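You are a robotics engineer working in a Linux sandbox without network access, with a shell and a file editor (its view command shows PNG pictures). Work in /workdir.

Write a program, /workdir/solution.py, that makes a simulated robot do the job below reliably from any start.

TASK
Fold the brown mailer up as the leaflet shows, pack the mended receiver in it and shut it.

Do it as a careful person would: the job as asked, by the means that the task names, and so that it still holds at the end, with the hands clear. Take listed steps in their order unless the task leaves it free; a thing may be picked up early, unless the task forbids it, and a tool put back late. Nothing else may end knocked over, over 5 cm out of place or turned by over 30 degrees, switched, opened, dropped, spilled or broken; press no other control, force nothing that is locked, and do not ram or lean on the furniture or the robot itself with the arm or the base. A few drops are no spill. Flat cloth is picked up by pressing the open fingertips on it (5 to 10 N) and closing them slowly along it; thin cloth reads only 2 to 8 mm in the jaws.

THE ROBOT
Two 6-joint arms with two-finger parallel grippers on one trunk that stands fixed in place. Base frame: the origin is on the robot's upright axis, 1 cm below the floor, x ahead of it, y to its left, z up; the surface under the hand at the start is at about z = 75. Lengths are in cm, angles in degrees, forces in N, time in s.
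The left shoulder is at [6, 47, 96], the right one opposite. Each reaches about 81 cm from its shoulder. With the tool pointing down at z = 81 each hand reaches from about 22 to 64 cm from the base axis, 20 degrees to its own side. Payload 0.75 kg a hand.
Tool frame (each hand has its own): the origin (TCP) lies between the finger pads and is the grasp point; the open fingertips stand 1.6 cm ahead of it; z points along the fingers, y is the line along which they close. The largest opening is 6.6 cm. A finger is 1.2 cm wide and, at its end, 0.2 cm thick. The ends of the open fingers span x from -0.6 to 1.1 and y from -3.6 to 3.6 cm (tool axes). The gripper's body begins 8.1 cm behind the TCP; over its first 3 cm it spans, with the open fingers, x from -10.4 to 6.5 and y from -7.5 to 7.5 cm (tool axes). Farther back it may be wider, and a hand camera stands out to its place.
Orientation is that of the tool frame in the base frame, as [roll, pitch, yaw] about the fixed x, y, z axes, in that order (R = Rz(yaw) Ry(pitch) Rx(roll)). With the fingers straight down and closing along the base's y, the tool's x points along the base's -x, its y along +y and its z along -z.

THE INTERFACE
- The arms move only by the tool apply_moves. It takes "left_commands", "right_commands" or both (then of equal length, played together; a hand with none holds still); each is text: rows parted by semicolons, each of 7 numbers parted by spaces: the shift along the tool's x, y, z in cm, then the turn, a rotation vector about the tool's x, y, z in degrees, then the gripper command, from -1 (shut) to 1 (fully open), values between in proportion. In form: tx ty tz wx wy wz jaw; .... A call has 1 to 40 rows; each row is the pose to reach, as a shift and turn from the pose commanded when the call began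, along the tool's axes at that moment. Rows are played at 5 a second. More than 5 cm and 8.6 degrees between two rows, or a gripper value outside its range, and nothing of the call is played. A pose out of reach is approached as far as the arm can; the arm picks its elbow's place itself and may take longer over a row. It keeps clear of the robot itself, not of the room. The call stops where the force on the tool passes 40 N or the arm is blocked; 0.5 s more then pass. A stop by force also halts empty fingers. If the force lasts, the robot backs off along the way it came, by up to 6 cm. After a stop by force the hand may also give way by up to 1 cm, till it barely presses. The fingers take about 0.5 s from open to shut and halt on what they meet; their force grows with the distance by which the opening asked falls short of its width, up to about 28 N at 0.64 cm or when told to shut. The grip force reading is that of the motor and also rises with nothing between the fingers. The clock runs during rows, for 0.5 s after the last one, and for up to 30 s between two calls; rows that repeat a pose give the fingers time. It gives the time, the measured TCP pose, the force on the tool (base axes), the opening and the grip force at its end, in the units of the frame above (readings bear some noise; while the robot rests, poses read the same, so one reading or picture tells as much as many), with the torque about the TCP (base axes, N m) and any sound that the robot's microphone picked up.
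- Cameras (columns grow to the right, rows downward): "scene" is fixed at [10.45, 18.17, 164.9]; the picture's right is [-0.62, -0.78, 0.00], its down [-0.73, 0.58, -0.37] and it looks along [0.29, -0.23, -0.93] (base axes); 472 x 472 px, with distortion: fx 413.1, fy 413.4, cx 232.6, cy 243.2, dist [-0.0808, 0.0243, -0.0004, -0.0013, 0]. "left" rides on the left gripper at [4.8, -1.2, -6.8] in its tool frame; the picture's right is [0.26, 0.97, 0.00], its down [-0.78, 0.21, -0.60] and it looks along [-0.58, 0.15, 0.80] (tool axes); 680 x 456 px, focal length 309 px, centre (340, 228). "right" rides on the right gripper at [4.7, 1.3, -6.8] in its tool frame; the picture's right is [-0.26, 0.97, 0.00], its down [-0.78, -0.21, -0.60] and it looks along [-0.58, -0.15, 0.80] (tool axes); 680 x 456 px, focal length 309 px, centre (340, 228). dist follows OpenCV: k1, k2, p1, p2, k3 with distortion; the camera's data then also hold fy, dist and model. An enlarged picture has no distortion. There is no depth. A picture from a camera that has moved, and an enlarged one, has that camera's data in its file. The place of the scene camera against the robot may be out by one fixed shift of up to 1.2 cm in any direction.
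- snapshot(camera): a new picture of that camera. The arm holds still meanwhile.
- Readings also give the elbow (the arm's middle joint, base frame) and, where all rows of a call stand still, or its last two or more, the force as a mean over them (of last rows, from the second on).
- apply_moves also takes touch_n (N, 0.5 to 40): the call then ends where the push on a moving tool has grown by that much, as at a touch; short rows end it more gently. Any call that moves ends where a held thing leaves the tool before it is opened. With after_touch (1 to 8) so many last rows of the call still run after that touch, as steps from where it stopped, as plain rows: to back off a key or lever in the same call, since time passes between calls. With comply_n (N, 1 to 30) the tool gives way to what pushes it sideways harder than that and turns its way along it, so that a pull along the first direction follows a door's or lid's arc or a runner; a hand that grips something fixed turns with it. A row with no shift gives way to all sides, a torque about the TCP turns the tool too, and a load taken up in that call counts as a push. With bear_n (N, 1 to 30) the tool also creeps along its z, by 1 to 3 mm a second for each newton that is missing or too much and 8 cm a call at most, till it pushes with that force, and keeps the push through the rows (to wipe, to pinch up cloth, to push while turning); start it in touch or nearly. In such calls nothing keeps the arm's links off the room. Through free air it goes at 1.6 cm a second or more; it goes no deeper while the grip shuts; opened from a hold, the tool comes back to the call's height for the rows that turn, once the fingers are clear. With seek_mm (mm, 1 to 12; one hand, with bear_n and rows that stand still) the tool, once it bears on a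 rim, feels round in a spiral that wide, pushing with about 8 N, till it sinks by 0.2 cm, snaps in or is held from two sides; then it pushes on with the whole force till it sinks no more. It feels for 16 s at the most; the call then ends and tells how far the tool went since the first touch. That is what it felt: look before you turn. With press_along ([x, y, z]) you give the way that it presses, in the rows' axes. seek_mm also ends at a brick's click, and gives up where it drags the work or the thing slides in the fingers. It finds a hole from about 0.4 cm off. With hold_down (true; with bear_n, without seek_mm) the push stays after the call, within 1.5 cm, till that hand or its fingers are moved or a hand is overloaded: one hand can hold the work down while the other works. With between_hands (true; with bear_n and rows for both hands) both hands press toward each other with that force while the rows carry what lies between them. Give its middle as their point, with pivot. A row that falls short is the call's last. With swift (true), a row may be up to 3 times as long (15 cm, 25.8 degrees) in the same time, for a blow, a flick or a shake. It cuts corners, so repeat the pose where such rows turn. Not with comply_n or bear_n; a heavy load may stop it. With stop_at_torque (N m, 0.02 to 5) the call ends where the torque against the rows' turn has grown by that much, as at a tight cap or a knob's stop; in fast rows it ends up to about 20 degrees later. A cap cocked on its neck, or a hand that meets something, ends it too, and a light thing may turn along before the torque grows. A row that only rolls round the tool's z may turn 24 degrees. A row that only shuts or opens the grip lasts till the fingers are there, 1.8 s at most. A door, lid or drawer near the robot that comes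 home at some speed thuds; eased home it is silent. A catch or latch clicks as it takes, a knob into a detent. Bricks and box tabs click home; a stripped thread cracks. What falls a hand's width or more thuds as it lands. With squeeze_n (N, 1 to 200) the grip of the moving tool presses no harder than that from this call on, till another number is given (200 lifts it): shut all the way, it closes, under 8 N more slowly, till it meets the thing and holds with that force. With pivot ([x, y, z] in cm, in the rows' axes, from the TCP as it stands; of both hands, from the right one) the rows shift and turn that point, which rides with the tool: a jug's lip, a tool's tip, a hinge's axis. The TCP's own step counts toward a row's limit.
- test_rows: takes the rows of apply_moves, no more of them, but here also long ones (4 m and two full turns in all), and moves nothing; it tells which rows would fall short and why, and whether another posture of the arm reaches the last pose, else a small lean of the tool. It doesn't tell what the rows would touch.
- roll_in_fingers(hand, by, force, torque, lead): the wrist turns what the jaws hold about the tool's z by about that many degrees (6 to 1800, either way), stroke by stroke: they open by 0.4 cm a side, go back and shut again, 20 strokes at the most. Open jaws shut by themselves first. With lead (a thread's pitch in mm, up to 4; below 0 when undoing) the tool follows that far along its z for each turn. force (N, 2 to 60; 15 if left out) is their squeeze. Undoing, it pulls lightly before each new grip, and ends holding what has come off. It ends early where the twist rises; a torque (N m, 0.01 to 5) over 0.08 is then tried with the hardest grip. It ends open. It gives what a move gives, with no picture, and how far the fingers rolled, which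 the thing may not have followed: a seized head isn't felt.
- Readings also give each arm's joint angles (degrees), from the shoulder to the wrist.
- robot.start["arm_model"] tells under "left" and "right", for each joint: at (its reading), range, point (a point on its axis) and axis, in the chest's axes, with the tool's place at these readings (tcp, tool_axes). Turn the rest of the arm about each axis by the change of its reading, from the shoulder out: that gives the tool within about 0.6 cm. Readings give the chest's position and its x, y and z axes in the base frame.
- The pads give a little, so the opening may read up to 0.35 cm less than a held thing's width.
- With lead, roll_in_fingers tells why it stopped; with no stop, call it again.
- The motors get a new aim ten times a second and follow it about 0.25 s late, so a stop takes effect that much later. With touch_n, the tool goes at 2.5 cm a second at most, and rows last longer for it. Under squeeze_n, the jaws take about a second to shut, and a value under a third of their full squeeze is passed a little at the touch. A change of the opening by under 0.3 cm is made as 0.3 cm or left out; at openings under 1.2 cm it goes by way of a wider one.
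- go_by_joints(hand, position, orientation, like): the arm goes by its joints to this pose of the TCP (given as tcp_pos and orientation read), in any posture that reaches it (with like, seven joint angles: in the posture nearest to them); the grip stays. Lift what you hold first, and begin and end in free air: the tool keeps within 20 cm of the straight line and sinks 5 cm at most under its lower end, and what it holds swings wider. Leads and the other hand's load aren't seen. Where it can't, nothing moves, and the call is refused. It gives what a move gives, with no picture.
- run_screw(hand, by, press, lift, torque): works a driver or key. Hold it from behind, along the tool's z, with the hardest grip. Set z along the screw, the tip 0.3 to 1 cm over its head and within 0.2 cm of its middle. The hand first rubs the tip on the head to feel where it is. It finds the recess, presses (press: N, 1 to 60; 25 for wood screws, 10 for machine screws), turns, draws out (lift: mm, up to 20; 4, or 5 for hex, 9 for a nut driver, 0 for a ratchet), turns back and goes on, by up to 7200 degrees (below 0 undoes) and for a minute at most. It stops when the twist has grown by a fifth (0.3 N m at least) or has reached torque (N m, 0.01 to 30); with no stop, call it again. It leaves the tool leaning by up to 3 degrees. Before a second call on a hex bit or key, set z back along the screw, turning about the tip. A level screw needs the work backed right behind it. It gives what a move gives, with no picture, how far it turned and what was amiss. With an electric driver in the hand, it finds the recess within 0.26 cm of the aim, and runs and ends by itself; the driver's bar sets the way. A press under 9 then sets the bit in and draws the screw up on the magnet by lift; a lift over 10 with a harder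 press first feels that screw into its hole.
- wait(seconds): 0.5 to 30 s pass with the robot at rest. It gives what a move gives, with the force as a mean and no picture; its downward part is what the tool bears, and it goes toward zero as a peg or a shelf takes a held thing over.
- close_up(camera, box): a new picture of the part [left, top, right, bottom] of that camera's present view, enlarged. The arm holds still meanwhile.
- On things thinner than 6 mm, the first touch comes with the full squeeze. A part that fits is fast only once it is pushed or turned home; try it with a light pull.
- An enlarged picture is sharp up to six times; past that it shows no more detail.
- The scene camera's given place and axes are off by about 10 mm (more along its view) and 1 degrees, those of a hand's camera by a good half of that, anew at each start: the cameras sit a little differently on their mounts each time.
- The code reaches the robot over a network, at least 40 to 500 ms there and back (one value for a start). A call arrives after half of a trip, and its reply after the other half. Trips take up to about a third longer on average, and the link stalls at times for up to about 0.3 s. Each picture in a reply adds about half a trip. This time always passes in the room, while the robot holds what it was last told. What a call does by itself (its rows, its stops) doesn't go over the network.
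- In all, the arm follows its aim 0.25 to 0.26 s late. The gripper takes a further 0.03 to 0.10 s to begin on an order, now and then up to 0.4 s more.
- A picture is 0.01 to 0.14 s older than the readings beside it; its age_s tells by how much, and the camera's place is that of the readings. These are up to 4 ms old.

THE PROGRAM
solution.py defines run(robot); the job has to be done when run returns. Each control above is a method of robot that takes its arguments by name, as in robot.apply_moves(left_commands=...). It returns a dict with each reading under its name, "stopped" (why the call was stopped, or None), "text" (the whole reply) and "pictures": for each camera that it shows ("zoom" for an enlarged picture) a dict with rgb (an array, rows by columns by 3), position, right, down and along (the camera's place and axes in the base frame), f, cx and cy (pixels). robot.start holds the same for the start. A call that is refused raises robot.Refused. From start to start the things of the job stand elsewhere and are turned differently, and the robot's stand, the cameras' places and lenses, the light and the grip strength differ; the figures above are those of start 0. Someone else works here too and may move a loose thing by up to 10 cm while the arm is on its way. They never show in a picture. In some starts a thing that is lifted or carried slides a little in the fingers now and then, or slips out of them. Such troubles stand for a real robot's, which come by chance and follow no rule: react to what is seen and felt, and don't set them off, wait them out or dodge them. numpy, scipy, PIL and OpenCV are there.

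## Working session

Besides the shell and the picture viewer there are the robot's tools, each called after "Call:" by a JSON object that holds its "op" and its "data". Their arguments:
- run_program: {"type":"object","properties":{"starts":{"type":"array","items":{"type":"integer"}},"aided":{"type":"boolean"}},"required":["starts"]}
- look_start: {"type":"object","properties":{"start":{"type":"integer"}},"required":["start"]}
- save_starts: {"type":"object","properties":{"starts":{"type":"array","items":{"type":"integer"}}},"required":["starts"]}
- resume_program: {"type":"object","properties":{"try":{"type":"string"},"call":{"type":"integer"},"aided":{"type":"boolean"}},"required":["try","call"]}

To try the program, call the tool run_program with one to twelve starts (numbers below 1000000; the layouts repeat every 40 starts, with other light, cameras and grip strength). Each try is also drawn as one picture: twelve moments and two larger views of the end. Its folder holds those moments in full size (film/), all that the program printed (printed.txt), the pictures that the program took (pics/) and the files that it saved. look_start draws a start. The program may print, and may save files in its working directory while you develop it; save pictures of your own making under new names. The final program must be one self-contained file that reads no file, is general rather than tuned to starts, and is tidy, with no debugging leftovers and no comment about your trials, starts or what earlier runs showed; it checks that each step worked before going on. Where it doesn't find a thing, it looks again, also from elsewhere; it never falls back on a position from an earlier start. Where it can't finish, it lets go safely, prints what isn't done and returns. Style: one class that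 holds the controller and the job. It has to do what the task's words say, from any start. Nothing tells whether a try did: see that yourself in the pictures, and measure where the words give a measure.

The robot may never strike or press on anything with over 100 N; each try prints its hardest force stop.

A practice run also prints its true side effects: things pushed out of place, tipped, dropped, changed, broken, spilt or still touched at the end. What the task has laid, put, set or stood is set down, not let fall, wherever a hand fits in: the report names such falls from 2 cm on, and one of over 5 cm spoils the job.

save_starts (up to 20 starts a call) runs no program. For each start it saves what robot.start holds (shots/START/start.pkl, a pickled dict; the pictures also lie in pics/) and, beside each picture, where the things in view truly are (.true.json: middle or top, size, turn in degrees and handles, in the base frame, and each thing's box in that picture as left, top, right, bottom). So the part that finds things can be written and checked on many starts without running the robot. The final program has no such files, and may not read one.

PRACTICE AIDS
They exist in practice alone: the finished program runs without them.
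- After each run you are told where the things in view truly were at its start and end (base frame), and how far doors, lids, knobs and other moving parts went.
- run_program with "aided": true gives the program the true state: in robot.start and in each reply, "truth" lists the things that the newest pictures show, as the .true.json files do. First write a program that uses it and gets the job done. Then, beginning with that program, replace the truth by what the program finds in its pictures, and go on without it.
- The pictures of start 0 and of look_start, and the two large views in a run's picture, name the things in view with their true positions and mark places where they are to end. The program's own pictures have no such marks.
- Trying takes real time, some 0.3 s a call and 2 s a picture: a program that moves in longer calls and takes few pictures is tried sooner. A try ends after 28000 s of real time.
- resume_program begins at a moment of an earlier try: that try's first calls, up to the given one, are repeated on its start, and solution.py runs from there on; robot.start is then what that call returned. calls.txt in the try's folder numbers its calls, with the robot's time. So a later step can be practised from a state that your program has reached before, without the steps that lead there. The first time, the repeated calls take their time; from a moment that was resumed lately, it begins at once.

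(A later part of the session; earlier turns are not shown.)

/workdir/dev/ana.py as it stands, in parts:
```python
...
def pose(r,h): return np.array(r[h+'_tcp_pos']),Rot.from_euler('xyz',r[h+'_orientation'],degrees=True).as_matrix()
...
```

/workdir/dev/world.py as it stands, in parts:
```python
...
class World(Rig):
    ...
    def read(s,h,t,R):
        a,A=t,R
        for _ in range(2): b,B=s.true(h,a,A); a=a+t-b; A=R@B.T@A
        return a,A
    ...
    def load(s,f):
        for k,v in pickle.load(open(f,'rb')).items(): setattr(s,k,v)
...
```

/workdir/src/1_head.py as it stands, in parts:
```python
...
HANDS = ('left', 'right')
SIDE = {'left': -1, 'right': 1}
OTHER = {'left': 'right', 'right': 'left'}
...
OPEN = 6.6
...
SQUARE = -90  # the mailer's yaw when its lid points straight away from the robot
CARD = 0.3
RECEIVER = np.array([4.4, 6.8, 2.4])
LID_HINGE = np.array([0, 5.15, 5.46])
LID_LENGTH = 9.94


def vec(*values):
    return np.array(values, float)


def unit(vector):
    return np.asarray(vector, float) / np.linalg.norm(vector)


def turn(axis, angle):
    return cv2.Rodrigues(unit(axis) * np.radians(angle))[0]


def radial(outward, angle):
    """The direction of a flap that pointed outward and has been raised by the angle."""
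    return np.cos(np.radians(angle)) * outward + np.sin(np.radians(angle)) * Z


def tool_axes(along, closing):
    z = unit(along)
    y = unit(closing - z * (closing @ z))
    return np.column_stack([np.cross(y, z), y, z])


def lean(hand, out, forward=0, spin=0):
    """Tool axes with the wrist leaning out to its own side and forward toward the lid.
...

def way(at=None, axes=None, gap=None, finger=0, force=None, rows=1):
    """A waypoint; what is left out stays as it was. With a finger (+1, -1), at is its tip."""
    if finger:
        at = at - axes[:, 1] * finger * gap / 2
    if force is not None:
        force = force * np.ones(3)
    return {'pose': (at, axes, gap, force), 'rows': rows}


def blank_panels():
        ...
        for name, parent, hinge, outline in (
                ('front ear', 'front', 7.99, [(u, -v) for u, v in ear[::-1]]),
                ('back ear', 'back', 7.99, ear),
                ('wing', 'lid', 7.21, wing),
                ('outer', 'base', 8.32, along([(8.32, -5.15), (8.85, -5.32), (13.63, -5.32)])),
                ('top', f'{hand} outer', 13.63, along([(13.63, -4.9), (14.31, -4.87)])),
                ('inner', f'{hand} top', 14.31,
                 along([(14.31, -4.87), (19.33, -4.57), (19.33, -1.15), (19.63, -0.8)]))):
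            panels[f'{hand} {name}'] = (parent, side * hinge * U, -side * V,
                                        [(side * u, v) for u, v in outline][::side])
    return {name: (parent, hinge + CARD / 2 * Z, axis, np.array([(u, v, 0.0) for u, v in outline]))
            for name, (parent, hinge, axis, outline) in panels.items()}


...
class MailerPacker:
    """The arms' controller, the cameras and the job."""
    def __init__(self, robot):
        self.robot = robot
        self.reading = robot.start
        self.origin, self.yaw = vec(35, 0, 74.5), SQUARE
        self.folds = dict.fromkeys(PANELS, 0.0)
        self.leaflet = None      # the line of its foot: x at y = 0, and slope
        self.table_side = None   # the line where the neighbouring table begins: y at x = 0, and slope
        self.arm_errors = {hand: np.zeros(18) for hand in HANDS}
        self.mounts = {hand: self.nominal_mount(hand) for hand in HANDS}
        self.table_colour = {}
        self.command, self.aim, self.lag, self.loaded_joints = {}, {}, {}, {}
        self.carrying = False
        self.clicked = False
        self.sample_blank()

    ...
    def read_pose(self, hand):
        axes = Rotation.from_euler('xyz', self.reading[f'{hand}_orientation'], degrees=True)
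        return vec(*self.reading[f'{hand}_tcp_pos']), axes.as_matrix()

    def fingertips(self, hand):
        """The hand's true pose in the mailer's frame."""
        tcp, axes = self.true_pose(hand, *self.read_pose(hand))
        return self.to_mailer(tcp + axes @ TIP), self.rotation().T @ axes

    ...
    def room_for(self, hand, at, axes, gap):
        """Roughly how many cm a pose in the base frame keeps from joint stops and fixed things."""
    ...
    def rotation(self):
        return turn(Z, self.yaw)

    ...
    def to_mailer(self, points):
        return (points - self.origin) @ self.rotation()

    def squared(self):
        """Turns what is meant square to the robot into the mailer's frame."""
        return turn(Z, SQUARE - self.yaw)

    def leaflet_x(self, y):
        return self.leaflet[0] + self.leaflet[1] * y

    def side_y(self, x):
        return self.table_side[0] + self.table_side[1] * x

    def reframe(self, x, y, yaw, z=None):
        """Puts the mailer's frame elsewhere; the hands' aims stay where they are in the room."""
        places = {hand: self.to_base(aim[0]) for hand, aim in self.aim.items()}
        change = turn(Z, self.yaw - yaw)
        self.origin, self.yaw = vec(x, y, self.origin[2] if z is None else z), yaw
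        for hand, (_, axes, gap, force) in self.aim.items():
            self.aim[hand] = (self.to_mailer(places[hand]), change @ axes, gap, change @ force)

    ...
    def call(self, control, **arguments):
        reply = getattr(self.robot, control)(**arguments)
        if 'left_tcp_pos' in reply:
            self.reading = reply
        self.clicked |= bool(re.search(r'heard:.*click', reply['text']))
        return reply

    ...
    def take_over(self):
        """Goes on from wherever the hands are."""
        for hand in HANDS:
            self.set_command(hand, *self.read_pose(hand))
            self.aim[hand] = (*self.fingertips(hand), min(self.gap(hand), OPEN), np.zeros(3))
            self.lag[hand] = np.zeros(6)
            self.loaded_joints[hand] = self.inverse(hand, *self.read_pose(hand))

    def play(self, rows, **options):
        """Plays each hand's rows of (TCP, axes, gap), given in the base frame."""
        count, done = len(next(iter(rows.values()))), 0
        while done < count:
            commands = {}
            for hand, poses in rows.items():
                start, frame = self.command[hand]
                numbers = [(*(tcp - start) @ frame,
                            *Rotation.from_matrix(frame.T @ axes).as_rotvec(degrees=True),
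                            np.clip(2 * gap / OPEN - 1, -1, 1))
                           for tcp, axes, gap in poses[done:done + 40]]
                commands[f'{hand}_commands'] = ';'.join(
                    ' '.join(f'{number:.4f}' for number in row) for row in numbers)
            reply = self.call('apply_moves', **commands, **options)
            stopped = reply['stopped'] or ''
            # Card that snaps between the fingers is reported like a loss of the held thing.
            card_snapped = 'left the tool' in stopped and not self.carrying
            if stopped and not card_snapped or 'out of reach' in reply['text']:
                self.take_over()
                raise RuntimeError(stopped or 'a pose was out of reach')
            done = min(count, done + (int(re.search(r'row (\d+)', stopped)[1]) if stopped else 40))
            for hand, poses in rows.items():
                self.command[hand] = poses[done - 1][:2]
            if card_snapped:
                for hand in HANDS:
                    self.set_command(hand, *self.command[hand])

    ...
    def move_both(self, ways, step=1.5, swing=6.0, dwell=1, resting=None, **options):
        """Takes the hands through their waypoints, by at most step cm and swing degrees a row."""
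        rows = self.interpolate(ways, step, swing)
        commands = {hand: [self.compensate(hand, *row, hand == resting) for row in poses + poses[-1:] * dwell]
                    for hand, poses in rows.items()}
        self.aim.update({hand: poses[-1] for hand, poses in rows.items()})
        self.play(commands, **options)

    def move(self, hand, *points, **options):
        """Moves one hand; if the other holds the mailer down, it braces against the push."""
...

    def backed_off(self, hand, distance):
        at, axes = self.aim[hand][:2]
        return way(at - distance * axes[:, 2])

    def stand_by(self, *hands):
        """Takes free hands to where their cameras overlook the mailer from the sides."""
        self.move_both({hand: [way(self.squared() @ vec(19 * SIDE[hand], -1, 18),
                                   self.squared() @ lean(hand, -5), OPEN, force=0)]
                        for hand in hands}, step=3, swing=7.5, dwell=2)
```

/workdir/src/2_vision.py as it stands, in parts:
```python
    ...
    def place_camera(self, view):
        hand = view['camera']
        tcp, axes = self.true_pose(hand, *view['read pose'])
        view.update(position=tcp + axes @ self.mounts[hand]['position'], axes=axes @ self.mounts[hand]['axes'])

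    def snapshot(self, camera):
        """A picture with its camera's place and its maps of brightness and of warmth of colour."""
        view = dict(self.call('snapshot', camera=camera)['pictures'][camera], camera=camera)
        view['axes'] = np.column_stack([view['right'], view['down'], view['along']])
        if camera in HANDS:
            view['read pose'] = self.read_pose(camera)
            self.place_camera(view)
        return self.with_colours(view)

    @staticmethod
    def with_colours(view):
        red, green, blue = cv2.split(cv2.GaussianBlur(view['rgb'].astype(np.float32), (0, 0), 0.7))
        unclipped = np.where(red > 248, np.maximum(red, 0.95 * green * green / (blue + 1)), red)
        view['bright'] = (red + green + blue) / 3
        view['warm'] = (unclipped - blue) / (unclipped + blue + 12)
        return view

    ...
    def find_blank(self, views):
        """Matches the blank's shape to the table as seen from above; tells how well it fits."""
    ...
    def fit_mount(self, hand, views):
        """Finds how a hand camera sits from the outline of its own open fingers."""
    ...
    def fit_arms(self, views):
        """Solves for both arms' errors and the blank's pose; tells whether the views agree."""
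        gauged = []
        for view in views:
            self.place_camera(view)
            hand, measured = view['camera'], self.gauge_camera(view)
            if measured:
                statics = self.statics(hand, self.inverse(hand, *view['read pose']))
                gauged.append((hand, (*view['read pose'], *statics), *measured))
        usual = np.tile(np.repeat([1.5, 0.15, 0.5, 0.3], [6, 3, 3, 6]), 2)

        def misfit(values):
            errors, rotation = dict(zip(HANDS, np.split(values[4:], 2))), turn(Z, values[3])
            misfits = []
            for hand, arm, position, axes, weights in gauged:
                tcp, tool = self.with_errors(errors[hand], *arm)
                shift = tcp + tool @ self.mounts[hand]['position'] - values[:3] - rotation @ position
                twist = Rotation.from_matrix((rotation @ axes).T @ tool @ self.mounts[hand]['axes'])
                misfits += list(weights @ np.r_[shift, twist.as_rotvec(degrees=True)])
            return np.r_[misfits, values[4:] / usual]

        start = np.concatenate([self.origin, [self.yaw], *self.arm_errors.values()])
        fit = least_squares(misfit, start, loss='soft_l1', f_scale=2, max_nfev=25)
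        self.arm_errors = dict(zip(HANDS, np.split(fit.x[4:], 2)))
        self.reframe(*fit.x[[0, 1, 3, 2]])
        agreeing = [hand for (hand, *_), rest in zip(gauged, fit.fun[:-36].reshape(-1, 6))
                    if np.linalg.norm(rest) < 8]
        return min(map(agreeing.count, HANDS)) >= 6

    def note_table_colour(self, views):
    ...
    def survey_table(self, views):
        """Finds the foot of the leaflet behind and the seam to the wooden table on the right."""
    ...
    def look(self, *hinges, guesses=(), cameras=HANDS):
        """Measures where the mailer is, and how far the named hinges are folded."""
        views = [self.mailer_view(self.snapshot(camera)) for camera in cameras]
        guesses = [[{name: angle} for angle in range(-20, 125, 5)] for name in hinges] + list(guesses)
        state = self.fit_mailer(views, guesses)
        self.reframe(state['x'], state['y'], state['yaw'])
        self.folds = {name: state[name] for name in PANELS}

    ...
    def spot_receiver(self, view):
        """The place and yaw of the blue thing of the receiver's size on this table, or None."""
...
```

View /workdir/start0/pics/000_scene.png

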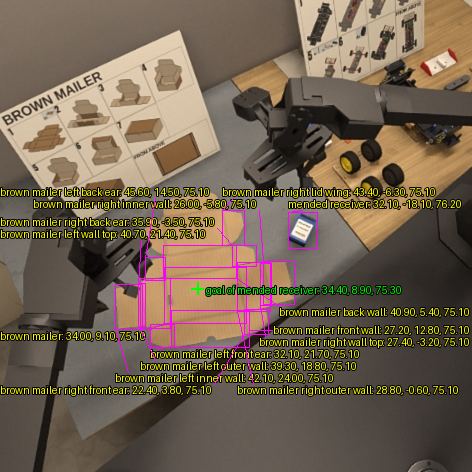

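```bash
cd /workdir && cat > src/3_job.py <<'EOF'
    # ---------------------------------------------------------------- getting ready

    def over_table(self, hand, x, y, height, spin):
        """A waypoint over a place in the base frame, with the fingers open and straight down."""
        return way(self.to_mailer(vec(x, y, self.origin[2] + height)),
                   self.squared() @ lean(hand, 0, 0, spin), OPEN, force=0)

    def overview(self, x=34):
        """Pictures of the whole table, with the arms out of the scene camera's way."""
        views = []
        for spin in (-90, 0):
            self.move_both({hand: [self.over_table(hand, x, 3 - 30 * SIDE[hand], 27, spin)] for hand in HANDS},
                           step=3, swing=7.5, dwell=2)
            views += [self.snapshot(hand) for hand in HANDS]
        return views + [self.snapshot('scene')]

    def calibrate(self, centre, poses):
        """Measures the flat blank and the arms' errors from pictures taken all round it."""
        views = []
        for u, v, height, *angles in poses:
            self.move_both({hand: [way(self.to_mailer(centre) + self.squared() @ vec(side * u, v, height),
                                       self.squared() @ lean(hand, *angles), OPEN)]
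                            for hand, side in SIDE.items()}, step=3, swing=7.5, dwell=3)
            views += [self.snapshot(hand) for hand in HANDS]
        self.fit_arms(views)
        return views if self.fit_arms(views) else []

    def survey(self):
        """Finds the blank and the bounds of the table, and calibrates cameras and arms."""
        views = self.overview()
        if not self.find_blank(views) and not self.find_blank(views + self.overview(42)):
            return False
        for hand in HANDS:
            self.fit_mount(hand, [view for view in views if view['camera'] == hand])
        self.note_table_colour(views)
        near = self.calibrate(vec(35, self.origin[1], self.origin[2] + 7), CALIBRATION_POSES[2:8])
        if near:
            self.note_table_colour(views + near)
            self.survey_table(views[:-1] + near)
            for hand in HANDS:
                self.fit_mount(hand, [view for view in views + near if view['camera'] == hand])
        return bool(near)

    def farthest_x(self, y, yaw):
        """How far from the robot the flat blank may lie without touching the leaflet."""
        x, across, _ = (self.rim[0] @ turn(Z, yaw).T).T
        return (self.leaflet_x(y + across) - x).min() - 1.3

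    def working_y(self):
        return self.side_y(35) + 31

    def lay_out_blank(self):
        """Slides the blank to where a hand fits between it and the trunk, turning it if need be."""
        y = max(self.working_y(), 7)
        yaw = next((yaw for yaw in range(SQUARE, SQUARE - 45, -5) if self.farthest_x(y, yaw)
                    > np.interp(SQUARE - yaw, (0, 15, 45), (37, 36.7, 33.5))), SQUARE - 45)
        goal = vec(min(self.farthest_x(y, yaw), 38.5), y, yaw)
        self.stand_by(*HANDS)
        self.look()
        start = vec(*self.origin[:2], self.yaw)
        if all(abs(goal - start) < (0.7, 1.5, 4)):
            return bool(self.calibrate(self.origin, CALIBRATION_POSES))
        stations = [(min(x, self.farthest_x(y, yaw)), y, yaw) for x, y, yaw in np.linspace(start, goal, 7)]
        tracks = {}
        for hand, side in SIDE.items():
            options = [[vec(x, y, self.origin[2]) + turn(Z, yaw) @ vec(side * u, v, CARD)
                        for x, y, yaw in [start] + stations[1:]]
                       for u, v in ((12, 0), (11, 3), (7, 4), (6.5, 9), (6, 14))]
            axes = turn(Z, SQUARE) @ lean(hand, 30, 5)
            track = max(options, key=lambda track: min(1.5, *(self.room_for(hand, at, axes, 0) for at in track)))
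            tracks[hand] = self.to_mailer(np.array(track))
        self.move_both({hand: [way(track[0] + 7 * Z, self.squared() @ lean(hand, 30, 5), 0), way(track[0] + Z)]
                        for hand, track in tracks.items()}, step=3)
        self.move_both({hand: [way(track[0]), way(force=-8 * Z)] for hand, track in tracks.items()}, step=0.3)
        self.move_both({hand: [way(at, force=2.5 * unit(at - before) - 8 * Z) for before, at in zip(track, track[1:])]
                        for hand, track in tracks.items()}, step=0.8)
        for _ in range(3):
            lags = {hand: (tracks[hand][-1] - self.fingertips(hand)[0]) * (1, 1, 0) for hand in HANDS}
            if max(map(np.linalg.norm, lags.values())) > 0.4:
                self.move_both({hand: [way(self.aim[hand][0] + lag)] for hand, lag in lags.items()}, step=0.3)
        ends = {hand: vec(*self.fingertips(hand)[0][:2], CARD) for hand in HANDS}
        self.move_both({hand: [way(at, force=-5 * Z), way(force=0), way(at + 1.5 * Z, rows=2), way(at + 7 * Z)]
                        for hand, at in ends.items()})
        return False

    # ---------------------------------------------------------------- handling the receiver

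    def find_receiver(self, *places):
        """Looks for the receiver near the given places, then all over the table."""
        places += tuple((x, self.side_y(x) + across) for across in (12, 27, 42) for x in (42, 34, 50))
        for x, y in places:
            self.move('right', self.over_table('right', max(x - 12, 27), y, 24, -90), step=3, swing=7.5, dwell=2)
            seen = self.spot_receiver(self.snapshot('right'))
            if seen:
                return seen
        raise RuntimeError('the receiver is nowhere to be seen')

    def receiver_grip(self, x, y, yaw, forward):
        """The fingertips' pose in the base frame for a grip across the receiver's width."""
        axes = turn(Z, yaw) @ lean('right', 0, forward, 90)
        return vec(x, y, self.origin[2] + 1.65) + axes[:, 2], axes

    def pick_receiver(self, seen, forward):
        """Closes in on the receiver, looking again on the way, and grips it."""
        hand = 'right'
        for height in (11, 4, 4, 4):
            at, axes = max((self.receiver_grip(*seen[:2], seen[2] + flip, forward) for flip in (0, 180)),
                           key=lambda pose: min(self.room_for(hand, *pose, OPEN), 2) + pose[1][0, 0])
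            at, axes = self.to_mailer(at), self.rotation().T @ axes
            self.spin_to(hand, axes)
            self.move(hand, way(at + height * Z, axes, OPEN), step=3, dwell=2)
            before, seen = seen, self.spot_receiver(self.snapshot(hand))
            if not seen:
                raise RuntimeError('the receiver is no longer where it was')
            if height < 5 and np.hypot(*np.subtract(seen, before)[:2]) < 0.3 and abs(
                    (seen[2] - before[2] + 90) % 180 - 90) < 5:
                break
        self.move(hand, way(at), step=0.8)
        self.move(hand, way(gap=0), dwell=5, squeeze_n=14)
        self.carrying = True
        self.check_grip()

    def check_grip(self):
        if abs(self.gap('right') - RECEIVER[0]) > 0.5:
            self.carrying = False
            raise RuntimeError('the receiver is not in the fingers')

    def set_receiver_down(self, at):
        self.check_grip()
        self.move('right', way(at), way(force=-3 * Z), step=0.8)
        self.carrying = False
        self.move('right', way(gap=5.8, force=0, rows=3), self.backed_off('right', 8), squeeze_n=200)

    def park_receiver(self):
        """Puts the receiver in the table's far right corner, out of the way of the folding."""
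        hand = 'right'
        y = self.side_y(55) + 5.5
        x = min(6 + np.sqrt(55 ** 2 - (y + 47) ** 2), self.leaflet_x(y) - 4)
        self.receiver = self.find_receiver()
        if np.hypot(self.receiver[0] - x, self.receiver[1] - y) < 2.5:
            return True
        self.pick_receiver(self.receiver, 0)
        at, axes = self.receiver_grip(x, y, SQUARE - 30, 0)
        at, axes = self.to_mailer(at), self.rotation().T @ axes
        self.move(hand, way(self.aim[hand][0] + 1.5 * Z))
        self.spin_to(hand, axes, at + 1.5 * Z)
        self.set_receiver_down(at)
        self.spin_to(hand, self.squared() @ lean(hand, 0), at + 22 * Z - 10 * self.squared() @ V)
        return False

    def pack_receiver(self):
        hand = 'right'
        self.release()
        self.look()
        inside = self.receiver_inside()
        if inside:
            return True
        self.pick_receiver(self.find_receiver(self.receiver[:2]), -19)
        axes = lean(hand, 0, -19, 90)
        start, at = self.aim[hand][0], vec(0, 0.1, 1.95) + axes[:, 2]
        self.move(hand, way(start + 1.5 * Z))
        self.spin_to(hand, axes, vec(22, start[1] - 4, 2.2))
        self.move(hand, way(vec(22, -3, 2.2)), way(vec(17, -3, 2.5)), way(vec(15, -2.5, 8)),
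                  way(at - 7 * axes[:, 2]), step=2.5)
        self.set_receiver_down(at)
        self.move(hand, way(vec(19, -4, 13)), step=2.5)
        return False

    def receiver_inside(self):
        self.move('right', way(vec(9, -2.5, 13), lean('right', -8, -8)), step=3, dwell=2)
        seen = self.spot_receiver(self.snapshot('right'))
        self.stand_by('right')
        return bool(seen) and all(abs(self.to_mailer(vec(*seen[:2], 0))[:2]) < (6, 4))

    # ---------------------------------------------------------------- holding the mailer

    def hold_down(self, hand, u, v, axes, force, gap=OPEN):
        """Presses the card on the table with the fingertips."""
        at = vec(u, v, 0.4)
        self.move(hand, way(at + Z - 7 * axes[:, 2], axes, gap), way(at + 0.7 * Z), step=3)
        self.move(hand, way(at), way(force=-force * Z), step=0.3)
        self.holder = hand

    def hold_front(self, hand, force=8, u=3.2, height=2.4, out=30):
        """Pinches the front wall, sets it upright and presses the mailer down by it."""
        if self.holder == hand:
            return
        self.release()
        self.look('front')
        side, axes = SIDE[hand], lean(hand, out)
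        at = vec(side * u, -5.3, height)
        entry = at - 3.8 * np.cos(np.radians(self.folds['front'])) * V
        self.move(hand, way(vec(15 * side, -5.5, 11), axes, 3.3), way(entry - 7 * axes[:, 2]), step=3)
        self.move(hand, way(entry), step=1)
        self.move(hand, way(at, gap=0, rows=5), way(force=-force * Z), dwell=2)
        self.holder, self.folds['front'] = hand, 90

    def release(self):
        """Takes the holding hand off the mailer."""
        hand, self.holder = self.holder, None
        if hand:
            self.move(hand, way(force=0), way(gap=max(self.aim[hand][2], 3.3), rows=3),
                      self.backed_off(hand, 8), step=2)
            self.withdraw(hand)

    def withdraw(self, hand):
        """Takes a hand that is clear of the card out sideways, and up to stand by."""
        u, v, height = self.aim[hand][0]
        self.move(hand, way(vec(SIDE[hand] * max(abs(u), 18), min(v, 6), max(height, 11))), step=3, dwell=0)
        self.stand_by(hand)

    def carry(self, x, y):
        """Slides the mailer by its front wall to a place square to the robot."""
        at, axes, _, force = self.aim[self.holder]
        if np.hypot(x - self.origin[0], y - self.origin[1]) > 1.5 or abs(self.yaw - SQUARE) > 5:
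            self.move(self.holder, way(force=0))
            self.reframe(x, y, SQUARE)
            self.move(self.holder, way(at, axes), way(force=force), swing=4)

    # ---------------------------------------------------------------- front and back wall

    def fold_front_wall(self):
        hand, hinge, length = 'left', vec(-2.2, -5.15, 0.15), 5.3

        def edge(angle, tilt, depth=0, push=0, lift=0, clear=0, out=0):
            """The wall's edge lies on the near finger's inner face, depth above its tip."""
            axes, along, normal = lean(hand, out, tilt), radial(-V, angle), radial(-V, angle + 90)
            inward = axes[:, 2] if axes[:, 2] @ normal < 0 and angle < 130 else -along
            return way(hinge + (length + clear) * along - 0.15 * normal + depth * inward, axes,
                       np.interp(angle, (45, 90), (OPEN, 4.6)), -1, lift * normal - push * along)

        def beside(clear, height, tilt, force=None):
            return way(hinge - (length + clear) * V + height * Z, lean(hand, 0, tilt), OPEN, -1, force)

        self.stand_by(*HANDS)
        self.look('front')
        angle = self.folds['front']
        if angle > 72:
            return True
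        self.hold_down('right', 3, 2.9, self.squared() @ lean('right', 42), 16, 2.5)
        self.look()
        if angle < 12:
            # Pressed against the edge, the finger lifts the wall by friction until it stays ajar.
            self.move(hand, beside(0.6, 4, -10), beside(0.4, 1, -10), step=3)
            self.move(hand, beside(0.3, -0.11, -10), way(force=-2 * Z),
                      beside(0, -0.11, -10, 6.4 * V - 1.5 * Z), step=0.3)
            self.move(hand, *(edge(a, tilt, 0, 6.4, 3.8) for a, tilt in ((10, -10), (20, -7), (29, -3))),
                      step=0.2, swing=3)
            self.move(hand, edge(16, -8, push=1), edge(10, -13, clear=0.6), beside(0.4, 0, -16),
                      beside(-0.3, 0, -16, 3 * V), step=0.5)
        else:
            self.move(hand, beside(0.6, 8, -10), beside(0.4, 0.3, -16), step=2)
        self.move(hand, *(edge(a, -16, 0.7, 3, lift) for a, lift in ((14, 3.8), (30, 3.8), (45, 2.6))), step=0.25)
        self.move(hand, *(edge(a, -15, np.interp(a, (60, 100), (0.7, 1.1)), 2, 2.3, 0, np.interp(a, (75, 120), (0, 25)))
                          for a in (65, 90, 115, 135, 150)), step=0.4, dwell=0)
        self.move(hand, way(force=self.aim[hand][3] - 10 * Z))
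        self.call('wait', seconds=10)
        self.move(hand, *(edge(a, -15, 1.1, 0, max(0, a - 80) / 20, 0, 25) for a in (135, 120, 105, 90, 70)), step=0.8)
        self.move(hand, way(self.aim[hand][0] + 5 * Z))
        self.withdraw(hand)
        self.release()
        return False

    @staticmethod
    def under_lid(hand, angle, u=6.2, effort=0.0, inward=0.0):
        """The lower finger lies behind the lid, which stands in line with the back wall."""
        side, along, normal = SIDE[hand], radial(V, angle), radial(V, angle + 90)
        axes = (turn(U, np.interp(angle, (0, 75, 115), (0, 62, 75)))
                @ turn(Z, -side * np.interp(angle, (25, 60), (8, 0)))
                @ lean(hand, np.interp(angle, (5, 30), (61, 72)), 0, -90))
        return way(vec(side * u, 5.15, 0.15) + 9.3 * along - 0.25 * normal, axes,
                   np.interp(angle, (25, 50), (OPEN, 3.3)), -side,
                   effort * crease_moment(16, angle) / 9.3 * (normal - inward * along))

    @staticmethod
    def behind_lid(hand, angle, u=5.5, effort=0.0):
        """The shut fingertips bear on the back of the lid, in line with the back wall."""
        along, normal, radius = radial(V, angle), radial(V, angle + 90), np.interp(angle, (60, 150), (9.5, 8.5))
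        axes = lean(hand, np.interp(angle, (45, 90, 150), (66, 62, 45)), np.interp(angle, (45, 80, 140), (30, 35, 0)))
        return way(vec(SIDE[hand] * u, 5.15, 0.15) + radius * along - 0.35 * normal, axes, 0,
                   force=np.clip(effort, 0, 1) * crease_moment(16, angle) / radius * (normal - 0.5 * along))

    def crack_back_wall(self):
        """Lifts the blank by its front wall, slips a finger under the lid and starts the crease."""
        hand, holder = 'left', 'right'
        self.hold_front(holder, force=2)
        y = self.working_y()
        self.carry(min(self.farthest_x(y, SQUARE), 38), y)
        self.look()
        self.move(hand, way(vec(-20, 10, 10), lean(hand, 61, 0, -90)), self.under_lid(hand, 5, 13.5), step=2.5)
        at, axes = self.aim[holder][:2]
        tilt = turn(U, -14)
        self.move(holder, way(25.15 * V + tilt @ (at - 25.15 * V), tilt @ axes, force=0))
        self.move(hand, self.under_lid(hand, 5), step=0.8)
        self.move(holder, way(at, axes))
        self.release()
        self.look('front', 'back', cameras=(holder,))
        self.hold_down(holder, 1.5, -0.3, turn(Z, -20) @ lean(holder, 30), 14, 2.5)
        self.move(hand, *(self.under_lid(hand, a, effort=1) for a in (20, 35, 50, 65, 77)), step=0.8)
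        self.move(hand, *(self.under_lid(hand, a) for a in (65, 45, 25)), self.under_lid(hand, 25, 17))
        self.withdraw(hand)
        self.release()

    def fold_back_wall(self):
        hand = 'left'
        self.look('back', 'front', 'lid')
        angle = self.folds['back']
        if angle > 81:
            return True
        if angle < 20:
            self.crack_back_wall()
            return False
        self.hold_down('right', 15, 0, lean('right', 35), 15)
        self.look()
        if angle < 48:
            self.move(hand, way(vec(-20, 8, 11), lean(hand, 61, 0, -90)), self.under_lid(hand, angle - 12, 17), step=2.5)
            self.move(hand, self.under_lid(hand, angle - 12), step=1)
            self.move(hand, *(self.under_lid(hand, a, effort=min(1, (a - 35) / 45), inward=0.5)
                              for a in (40, 55, 70, 85, 100, 112)), step=0.8)
            self.move(hand, *(self.under_lid(hand, a) for a in (90, 70, 45)), self.under_lid(hand, 45, 15))
            angle = 53
        self.move(hand, self.behind_lid(hand, angle - 13, 17), self.behind_lid(hand, angle - 13))
        self.move(hand, *(self.behind_lid(hand, a, effort=(a - angle) / 55) for a in np.linspace(angle, 158, 8)),
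                  step=0.8)
        self.call('wait', seconds=15)
        self.move(hand, *(self.behind_lid(hand, a, effort=(a - 80) / 55) for a in (135, 120, 105, 90, 68)),
                  self.behind_lid(hand, 68, 17), step=1.2)
        self.withdraw(hand)
        self.release()
        return False

    def erect_back_wall(self, hand):
        self.move(hand, self.behind_lid(hand, 66, 17), self.behind_lid(hand, 66), step=2.5)
        self.move(hand, self.behind_lid(hand, 85), self.behind_lid(hand, 102), step=0.8, dwell=3)
        self.move(hand, self.behind_lid(hand, 76), self.behind_lid(hand, 76, 17))

    # ---------------------------------------------------------------- ears and side walls

    def fold_ear(self, hand, end, angle):
        """Sweeps an ear in with the shut fingertips; end is 1 at the back wall, -1 at the front."""
        side = SIDE[hand]

        def behind(a, effort=0, back=0):
            along, normal = (turn(Z, -side * end * b) @ (side * U) for b in (a, a + 90))
            radius = np.interp(a, (0, 60, 120), (3.5, 3.4, 3.6))
            axes = (lean(hand, 50, np.interp(a, (0, 45, 110), (22, 10, -25)), -95) if end > 0
                    else lean(hand, 50, np.interp(a, (0, 60, 160), (-25, -8, 6)), -90))
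            hinge = vec(side * 7.99, end * np.interp(a, (0, 40, 100, 160), (5.2, 5.1, 5.3, 5.4)),
                        np.interp(a, (0, 35, 90, 150), (1, 1.25, 2, 1.6)))
            clear = np.interp(a, (0, 50, 90, 160), (0.6, 0.45, 0.3, 0.6))
            return way(hinge + radius * along - clear * normal - back * axes[:, 2], axes, 0,
                       force=effort * crease_moment(4.8, a) / radius * normal)

        self.move(hand, behind(-28, back=9), behind(-28), step=2)
        self.move(hand, *(behind(a, 1) for a in np.linspace(0, angle, 11)), step=0.5)
        self.call('wait', seconds=3)
        self.move(hand, *(behind(a) for a in (130, 110, 85, 65)), behind(65, back=9), step=1)

    def fold_ears(self, hand):
        self.hold_front(OTHER[hand])
        self.carry(min(self.leaflet_x(self.working_y()) - 22, 38), self.working_y())
        self.look('back', f'{hand} back ear', f'{hand} front ear')
        open_ears = [(end, angle) for name, end, angle in (('back', 1, 150), ('front', -1, 145))
                     if self.folds[f'{hand} {name} ear'] < 68]
        for end, angle in open_ears:
            self.fold_ear(hand, end, angle)
        self.stand_by(hand)
        return not open_ears

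    @staticmethod
    def astride(hand, inner, outer, forward=0, force=0):
        """The fingertips at two places, each given by its distance out from the middle and its height."""
        (out, height), (across, rise) = np.add(outer, inner) / 2, np.subtract(outer, inner)
        axes = turn(U, -forward) @ lean(hand, np.degrees(np.arctan2(-rise, across)), 0, -90)
        return way(vec(SIDE[hand] * out, -2, height), axes, np.hypot(across, rise), force=force)

    def raise_side_wall(self, hand):
        """Gets under the side flap while the holder tips the box, and bends it over the ears."""
        side, holder = SIDE[hand], OTHER[hand]

        def behind(hinge, angle, radius, out, gap, push):
            along, normal = radial(side * U, angle), radial(side * U, angle + 90)
            return way(vec(side * 8.31, -2, hinge) + radius * along - 0.25 * normal,
                       lean(hand, out, 0, -90), gap, side, push * normal)

        def rising(angle, radius=None):
            return behind(0.15, angle, radius or np.interp(angle, (5, 30), (10.3, 8.7)), 53,
                          np.interp(angle, (25, 75), (0, 4.6)), crease_moment(11.4, angle) / 9)

        self.move(hand, way(vec(23 * side, -2, 9), lean(hand, 53, 0, -90), 0), rising(4, 12.5), step=2)
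        at, axes, _, force = self.aim[holder]
        tilt = turn(U, -13)
        self.move(holder, way(force=0), way(5.15 * V + tilt @ (at - 5.15 * V), tilt @ axes))
        self.move(hand, rising(4.5), rising(14), step=0.6)
        self.move(holder, way(at, axes), way(force=force))
        self.move(hand, *map(rising, (30, 45, 60, 75, 92)), step=0.8, dwell=0)
        self.move(hand, *(behind(5.5, a, 3.7, np.interp(a, (92, 165), (55, 38)), 5.6, 3) for a in (120, 145, 165)),
                  step=0.5, dwell=0)

    def latch_side_wall(self, hand):
        """Rolls the inner wall down, pinches both walls together and presses the tab home."""
        side = SIDE[hand]

        def rolling(angle):
            cosine, sine = np.cos(np.radians(angle)), np.sin(np.radians(angle))
            inner = vec(7.64, 5.4) + 3.1 * vec(cosine, sine) + 0.15 * vec(sine, -cosine)
            return self.astride(hand, inner, (8.45, 2.3), np.interp(angle, (190, 240), (0, -20)), -3 * cosine ** 2 * Z)

        def rocked(out):
            return turn(U, 20) @ lean(hand, out, 0, -90)

        def pinch(out, width, gap=0, height=2.3, force=2):
            return way(vec(side * (8.47 - width / 2), -2, height + width / 2 * np.sin(np.radians(out))),
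                       rocked(out), gap, force=-force * Z)

        self.move(hand, *map(rolling, range(180, 241, 15)), step=0.4, swing=4)
        self.move(hand, pinch(-3, 2.3, 2.3), swing=4)
        self.move(hand, pinch(-3, 1.8), way(rows=3), pinch(2, 1.3), swing=2, dwell=2, squeeze_n=12)
        self.move(hand, pinch(-2, 1), pinch(-2, 1, 0, 1.7, 16), swing=2, dwell=2)
        self.move(hand, pinch(0, 1, 0, 2, 3), way(gap=2.3, force=0, rows=3),
                  way(vec(side * 7.9, -3, 7.2), rocked(8)), squeeze_n=200)
        self.move(hand, way(vec(side * 7.85, -1.5, 7.2), rocked(6)), way(gap=0.33, rows=3), step=2.5)
        self.move(hand, way(vec(side * 7.85, -1.5, 5.7)), way(force=-15 * Z), step=0.4, dwell=3)
        self.move(hand, way(force=0), way(vec(side * 9, -2, 9)), way(vec(side * 18, -2, 10)), step=2.5)

    def fold_side_wall(self, hand):
        names = [f'{hand} {name}' for name in ('outer', 'top', 'inner')]
        self.hold_front(OTHER[hand])
        self.look('back', guesses=[[dict(zip(names, angles)) for angles in SIDE_WALL_SHAPES]])
        outer, top, inner = (self.folds[name] for name in names)
        if outer > 80 and top + inner > 150:
            self.folds.update(zip(names, SIDE_WALL_SHAPES[-1]))
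            self.folds.update({f'{hand} front ear': 90, f'{hand} back ear': 90})
            return True
        if self.folds[f'{OTHER[hand]} outer'] < 80:
            self.erect_back_wall(hand)
        if top + inner < 80:
            self.raise_side_wall(hand)
        else:
            self.move(hand, way(vec(18 * SIDE[hand], 0, 12)), self.astride(hand, (11.5, 10.5), (15.5, 5.7)),
                      self.astride(hand, (8.2, 7.3), (12.2, 2.5)), step=2)
            self.move(hand, self.astride(hand, (6, 7), (10, 2.4)), self.astride(hand, (4.5, 6), (8.45, 2.3)), step=0.6)
        self.latch_side_wall(hand)
        self.stand_by(hand)
        return False

    # ---------------------------------------------------------------- the lid

    @staticmethod
    def on_tuck(lid, tuck, distance, clear=0):
        """A point over the tuck flap's outer face, that far from its crease."""
        return (LID_HINGE + LID_LENGTH * radial(V, 90 + lid) + distance * radial(V, 90 + lid + tuck)
                + clear * radial(V, lid + tuck))

    def crease_tuck(self):
        hand = 'left'
        self.hold_front('right')
        self.look('lid', 'tuck')
        lid, start = self.folds['lid'], self.folds['tuck']
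        if start > 35:
            return True

        def grip(angle, gap, back=0):
            return way(self.on_tuck(lid, angle, 2.7) - (4.2 + back) * U, turn(U, lid + angle) @ tool_axes(U, -V), gap)

        self.move(hand, way(vec(-20, 0, 17), lean(hand, 60, 0, -90)), grip(start, 3.3, 9), grip(start, 3.3), step=2)
        self.move(hand, way(gap=0), dwell=3)
        self.move(hand, *(grip(a, 0) for a in np.linspace(start, 110, 7)), dwell=10)
        self.move(hand, *(grip(a, 0) for a in (90, 70, 55)), way(gap=2, rows=3), grip(55, 2, 14))
        self.stand_by(hand)
        return False

    def fold_wing(self, hand):
        side = SIDE[hand]

        def behind(a, effort=0, back=0):
            along, normal = (turn(Z, -side * b) @ (side * U) for b in (a, a + 90))
            axes = turn(Z, -side * np.interp(a, (0, 50, 120), (-12, 0, 28))) @ lean(hand, 72, 0, -90)
            hinge = vec(side * 7.21, np.interp(a, (0, 40, 100, 150), (4.5, 4.2, 4.6, 4.9)), 10.4)
            clear = np.interp(a, (0, 50, 90, 160), (0.6, 0.45, 0.3, 0.6))
            return way(hinge + 3.5 * along - clear * normal - back * axes[:, 2], axes, 0,
                       force=effort * crease_moment(9.2, a) / 3.5 * normal)

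        self.hold_front(OTHER[hand], u=3.7, height=3.4, out=35)
        self.look('lid', f'{hand} wing')
        if self.folds[f'{hand} wing'] > 76:
            return True
        self.move(hand, behind(-25, back=9), behind(-25), step=2)
        self.move(hand, *(behind(a, 1) for a in range(0, 151, 15)), step=0.5)
        self.call('wait', seconds=5)
        self.move(hand, *map(behind, (135, 110, 85, 65)), behind(65, back=10), step=1)
        self.stand_by(hand)
        return False

    def shut_lid(self):
        """Brings the lid down by its ridge, with the tuck flap pinched in, and presses it home."""
        hand = 'right'

        def ridge(lid, tuck, forward, force, gap=None):
            """The near fingertip lies on the tuck flap; with no gap given, the far one on the lid."""
            near, across = self.on_tuck(lid, tuck, 3.6 if 50 < tuck < 100 else 3.3, 0.15), radial(V, -forward)
            gap = gap or ((LID_HINGE - near) @ radial(V, lid) + 0.15) / (across @ radial(V, lid))
            return way(near + gap / 2 * across + 0.5 * U, turn(U, -forward) @ lean(hand, 10), gap, force=-force * Z)

        def press(lid, forward, force, gap):
            far = LID_HINGE + (LID_LENGTH - 3.3) * radial(V, 90 + lid) + 0.15 * radial(V, lid)
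            return way(far - gap / 2 * radial(V, -forward) + 0.5 * U, turn(U, -forward) @ lean(hand, 10), gap,
                       force=-force * Z)

        if self.holder:
            self.carry(38, max(self.side_y(38) + 18, -6))
            self.release()
        self.look('lid', 'tuck', guesses=[[{'lid': 90, 'tuck': 92}]])
        if self.folds['lid'] > 86:
            return True
        ready = ridge(5, 42, 5, 0, 6)
        at, axes, gap, _ = ready['pose']
        self.move(hand, way(vec(18, 0, 21)), way(at + 2.5 * Z, axes, gap), ready, step=2.5)
        self.move(hand, ridge(6, 65, 7, 4, 5.6), ridge(8, 95, 10, 4, 5), ridge(16, 118, 12, 4, 4.6),
                  ridge(20, 120, 12, 1), ridge(32, 120, 0, 1.5), ridge(45, 120, -12, 2), ridge(58, 120, -24, 2),
                  ridge(68, 120, -33, 2), step=0.5, swing=4)
        self.move(hand, press(72, -28, 3, 4.2), press(80, -20, 4, 5.6), press(90, -10, 8, 5.6), step=0.4, dwell=3)
        self.move(hand, way(force=0), way(vec(3, -2, 14)))
        self.stand_by(hand)
        self.call('wait', seconds=3)
        return False

    # ---------------------------------------------------------------- the job

    def let_go(self):
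        """Frees both hands, whatever they were doing, and takes them clear of the mailer."""
        self.holder, self.carrying = None, False
        self.take_over()
        for hand in HANDS:
            self.move(hand, way(gap=min(self.gap(hand) + 2, OPEN), rows=3), self.backed_off(hand, 6), squeeze_n=200)
            self.withdraw(hand)

    def achieve(self, name, step, *arguments):
        """A step looks first and tells whether it is done; if it is not, it acts and is asked again."""
        for _ in range(ATTEMPTS):
            try:
                if step(*arguments):
                    return True
            except (RuntimeError, self.robot.Refused) as trouble:
                print(f'{name}: {trouble}')
                self.let_go()
        return False

    def steps(self):
        return [('finding the mailer', self.survey),
                ('putting the receiver aside', self.park_receiver),
                ('laying the mailer out', self.lay_out_blank),
                ('folding the front wall', self.fold_front_wall),
                ('folding the back wall', self.fold_back_wall),
                ('folding the left ears', self.fold_ears, 'left'),
                ('folding the right ears', self.fold_ears, 'right'),
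                ('folding the right side wall', self.fold_side_wall, 'right'),
                ('folding the left side wall', self.fold_side_wall, 'left'),
                ('packing the receiver', self.pack_receiver),
                ('creasing the tuck flap', self.crease_tuck),
                ('folding the left wing', self.fold_wing, 'left'),
                ('folding the right wing', self.fold_wing, 'right'),
                ('shutting the lid', self.shut_lid)]

    def work(self):
        remaining = self.steps()
        try:
            self.take_over()
            while remaining and self.achieve(*remaining[0]):
                remaining.pop(0)
            self.release()
        except (RuntimeError, self.robot.Refused) as trouble:
            print(f'The hands could not be taken clear: {trouble}')
        if remaining:
            print('Not done: ' + ', '.join(name for name, *_ in remaining))
        else:
            print('The receiver is packed and the mailer is shut.')


def run(robot):
    MailerPacker(robot).work()
EOF
python3 - <<'EOF'
import re
s=open('/workdir/src/1_head.py').read()
s=s.replace('''LID_LENGTH = 9.94
''','''LID_LENGTH = 9.94
# The folds of a side wall's outer panel, top and inner panel, from flat to latched.
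SIDE_WALL_SHAPES = ((0, 0, 0), (18, 0, 0), (35, 0, 0), (40, 15, 15), (40, 30, 35), (47, 52, 64), (65, 60, 70),
                    (90, 82, 98))
# Out from the blank's middle, toward the lid and up; then the hand's lean out, forward and its spin.
CALIBRATION_POSES = ((15, 0, 6, 55, 10, -90), (14, -3, 8, 35, 0, -90), (10, -4, 10, 0, -10, -90),
                     (12, -4, 16, 0, 0, -60), (13, 0, 6, 30, 0, 0), (14, 11, 10, 20, 25, 0),
                     (12, 14, 14, 0, 0, 70), (11, 10, 12, 0, -15, 90), (14, 4, 10, 10, 0, 0), (19, -1, 18, -5, 0, 0))
ATTEMPTS = 6
''')
s=s.replace('''def way(at=None''','''def crease_moment(length, angle):
    """The moment in N cm that bends a crease of that length onward."""
    return length * np.interp(angle, (0, 10, 30, 55, 140), (0, 0.96, 1.22, 0.79, 0.88))


def way(at=None''')
s=s.replace('''        self.carrying = False
        self.clicked = False
''','''        self.receiver = None     # its x, y and yaw in the base frame, as last seen
        self.holder = None       # the hand that holds the mailer
        self.carrying = False
        self.clicked = False
        self.fresh_views = {}
''')
s=s.replace('''        count, done = len(next(iter(rows.values()))), 0
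''','''        count, done = len(next(iter(rows.values()))), 0
        self.fresh_views = {}
''')
s=s.replace('''    def backed_off(self''','''    def spin_to(self, hand, axes, at=None):
        """Turns a hand that points down to the axes, the way round that its wrist can go."""
        start, before = self.aim[hand][:2]
        at = start if at is None else at
        first, last = (np.degrees(np.arctan2(*SIDE[hand] * (self.squared().T @ frame)[1::-1, 0]))
                       for frame in (before, axes))
        self.move(hand, way((start + at) / 2, turn(Z, (last - first) / 2) @ before), way(at, axes), step=2.5, swing=7.5)

    def backed_off(self''')
s=s.replace('''        self.move_both({hand: [way(self.squared() @ vec(19 * SIDE[hand], -1, 18),
                                   self.squared() @ lean(hand, -5), OPEN, force=0)]
                        for hand in hands}, step=3, swing=7.5, dwell=2)
''','''        places = {hand: self.squared() @ vec(19 * SIDE[hand], max(-1, 33 - self.origin[0]), 18) for hand in hands}
        if any(np.linalg.norm(at - self.aim[hand][0]) > 1.5 for hand, at in places.items()):
            self.move_both({hand: [way(at, self.squared() @ lean(hand, -5), OPEN, force=0)]
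                            for hand, at in places.items()}, step=3, swing=7.5, dwell=2)
''')
open('/workdir/src/1_head.py','w').write(s)
s=open('/workdir/src/2_vision.py').read()
s=s.replace('''        view = dict(self.call('snapshot', camera=camera)['pictures'][camera], camera=camera)
        view['axes'] = np.column_stack([view['right'], view['down'], view['along']])
        if camera in HANDS:
            view['read pose'] = self.read_pose(camera)
            self.place_camera(view)
        return self.with_colours(view)
''','''        if camera not in self.fresh_views:
            view = dict(self.call('snapshot', camera=camera)['pictures'][camera], camera=camera)
            view['axes'] = np.column_stack([view['right'], view['down'], view['along']])
            if camera in HANDS:
                view['read pose'] = self.read_pose(camera)
                self.place_camera(view)
            self.fresh_views[camera] = self.with_colours(view)
        return self.fresh_views[camera]
''')
s=s.replace("return min(map(agreeing.count, HANDS)) >= 6","return min(map(agreeing.count, HANDS)) >= len(views) / 3")
s=s.replace("for camera in cameras]\n        guesses","for camera in cameras if camera != self.holder]\n        guesses")
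open('/workdir/src/2_vision.py','w').write(s)
EOF
cat runs/092_start21/calls.txt | head -15; cat shots/0/pics/000_scene.true.json | python3 -c "
import json,sys
d=json.load(sys.stdin)
for t in (d if isinstance(d,list) else d.get('things',d)): print(t)" | cut -c1-330 | sed -n '1,3p;17,30p'
```

```text
1 2.5 s go_by_joints
2 5.1 s go_by_joints
3 8.9 s apply_moves
4 10.9 s apply_moves
5 13.5 s apply_moves
6 15.3 s apply_moves
7 16.9 s apply_moves
8 18.7 s apply_moves
9 22.1 s apply_moves
10 22.2 s close_up
11 24.6 s apply_moves
12 24.7 s test_rows
13 24.8 s test_rows
14 24.9 s test_rows
15 24.9 s test_rows
{'name': 'brown mailer', 'centre': [34.0, 9.1, 75.1], 'size': [16.6, 10.3, 0.3], 'yaw': -118.0, 'tilt': 0, 'foot_top_z': [75.0, 75.3], 'box': [164, 267, 246, 323]}
{'name': 'mended receiver', 'centre': [32.1, -18.1, 76.2], 'size': [4.4, 6.8, 2.4], 'yaw': -156.0, 'tilt': 0, 'foot_top_z': [75.0, 77.4], 'box': [288, 212, 317, 248]}
{'name': 'brown mailer inside', 'top': [34.4, 8.9, 75.3], 'size': [12.2, 7.6], 'yaw': -118.0}
```

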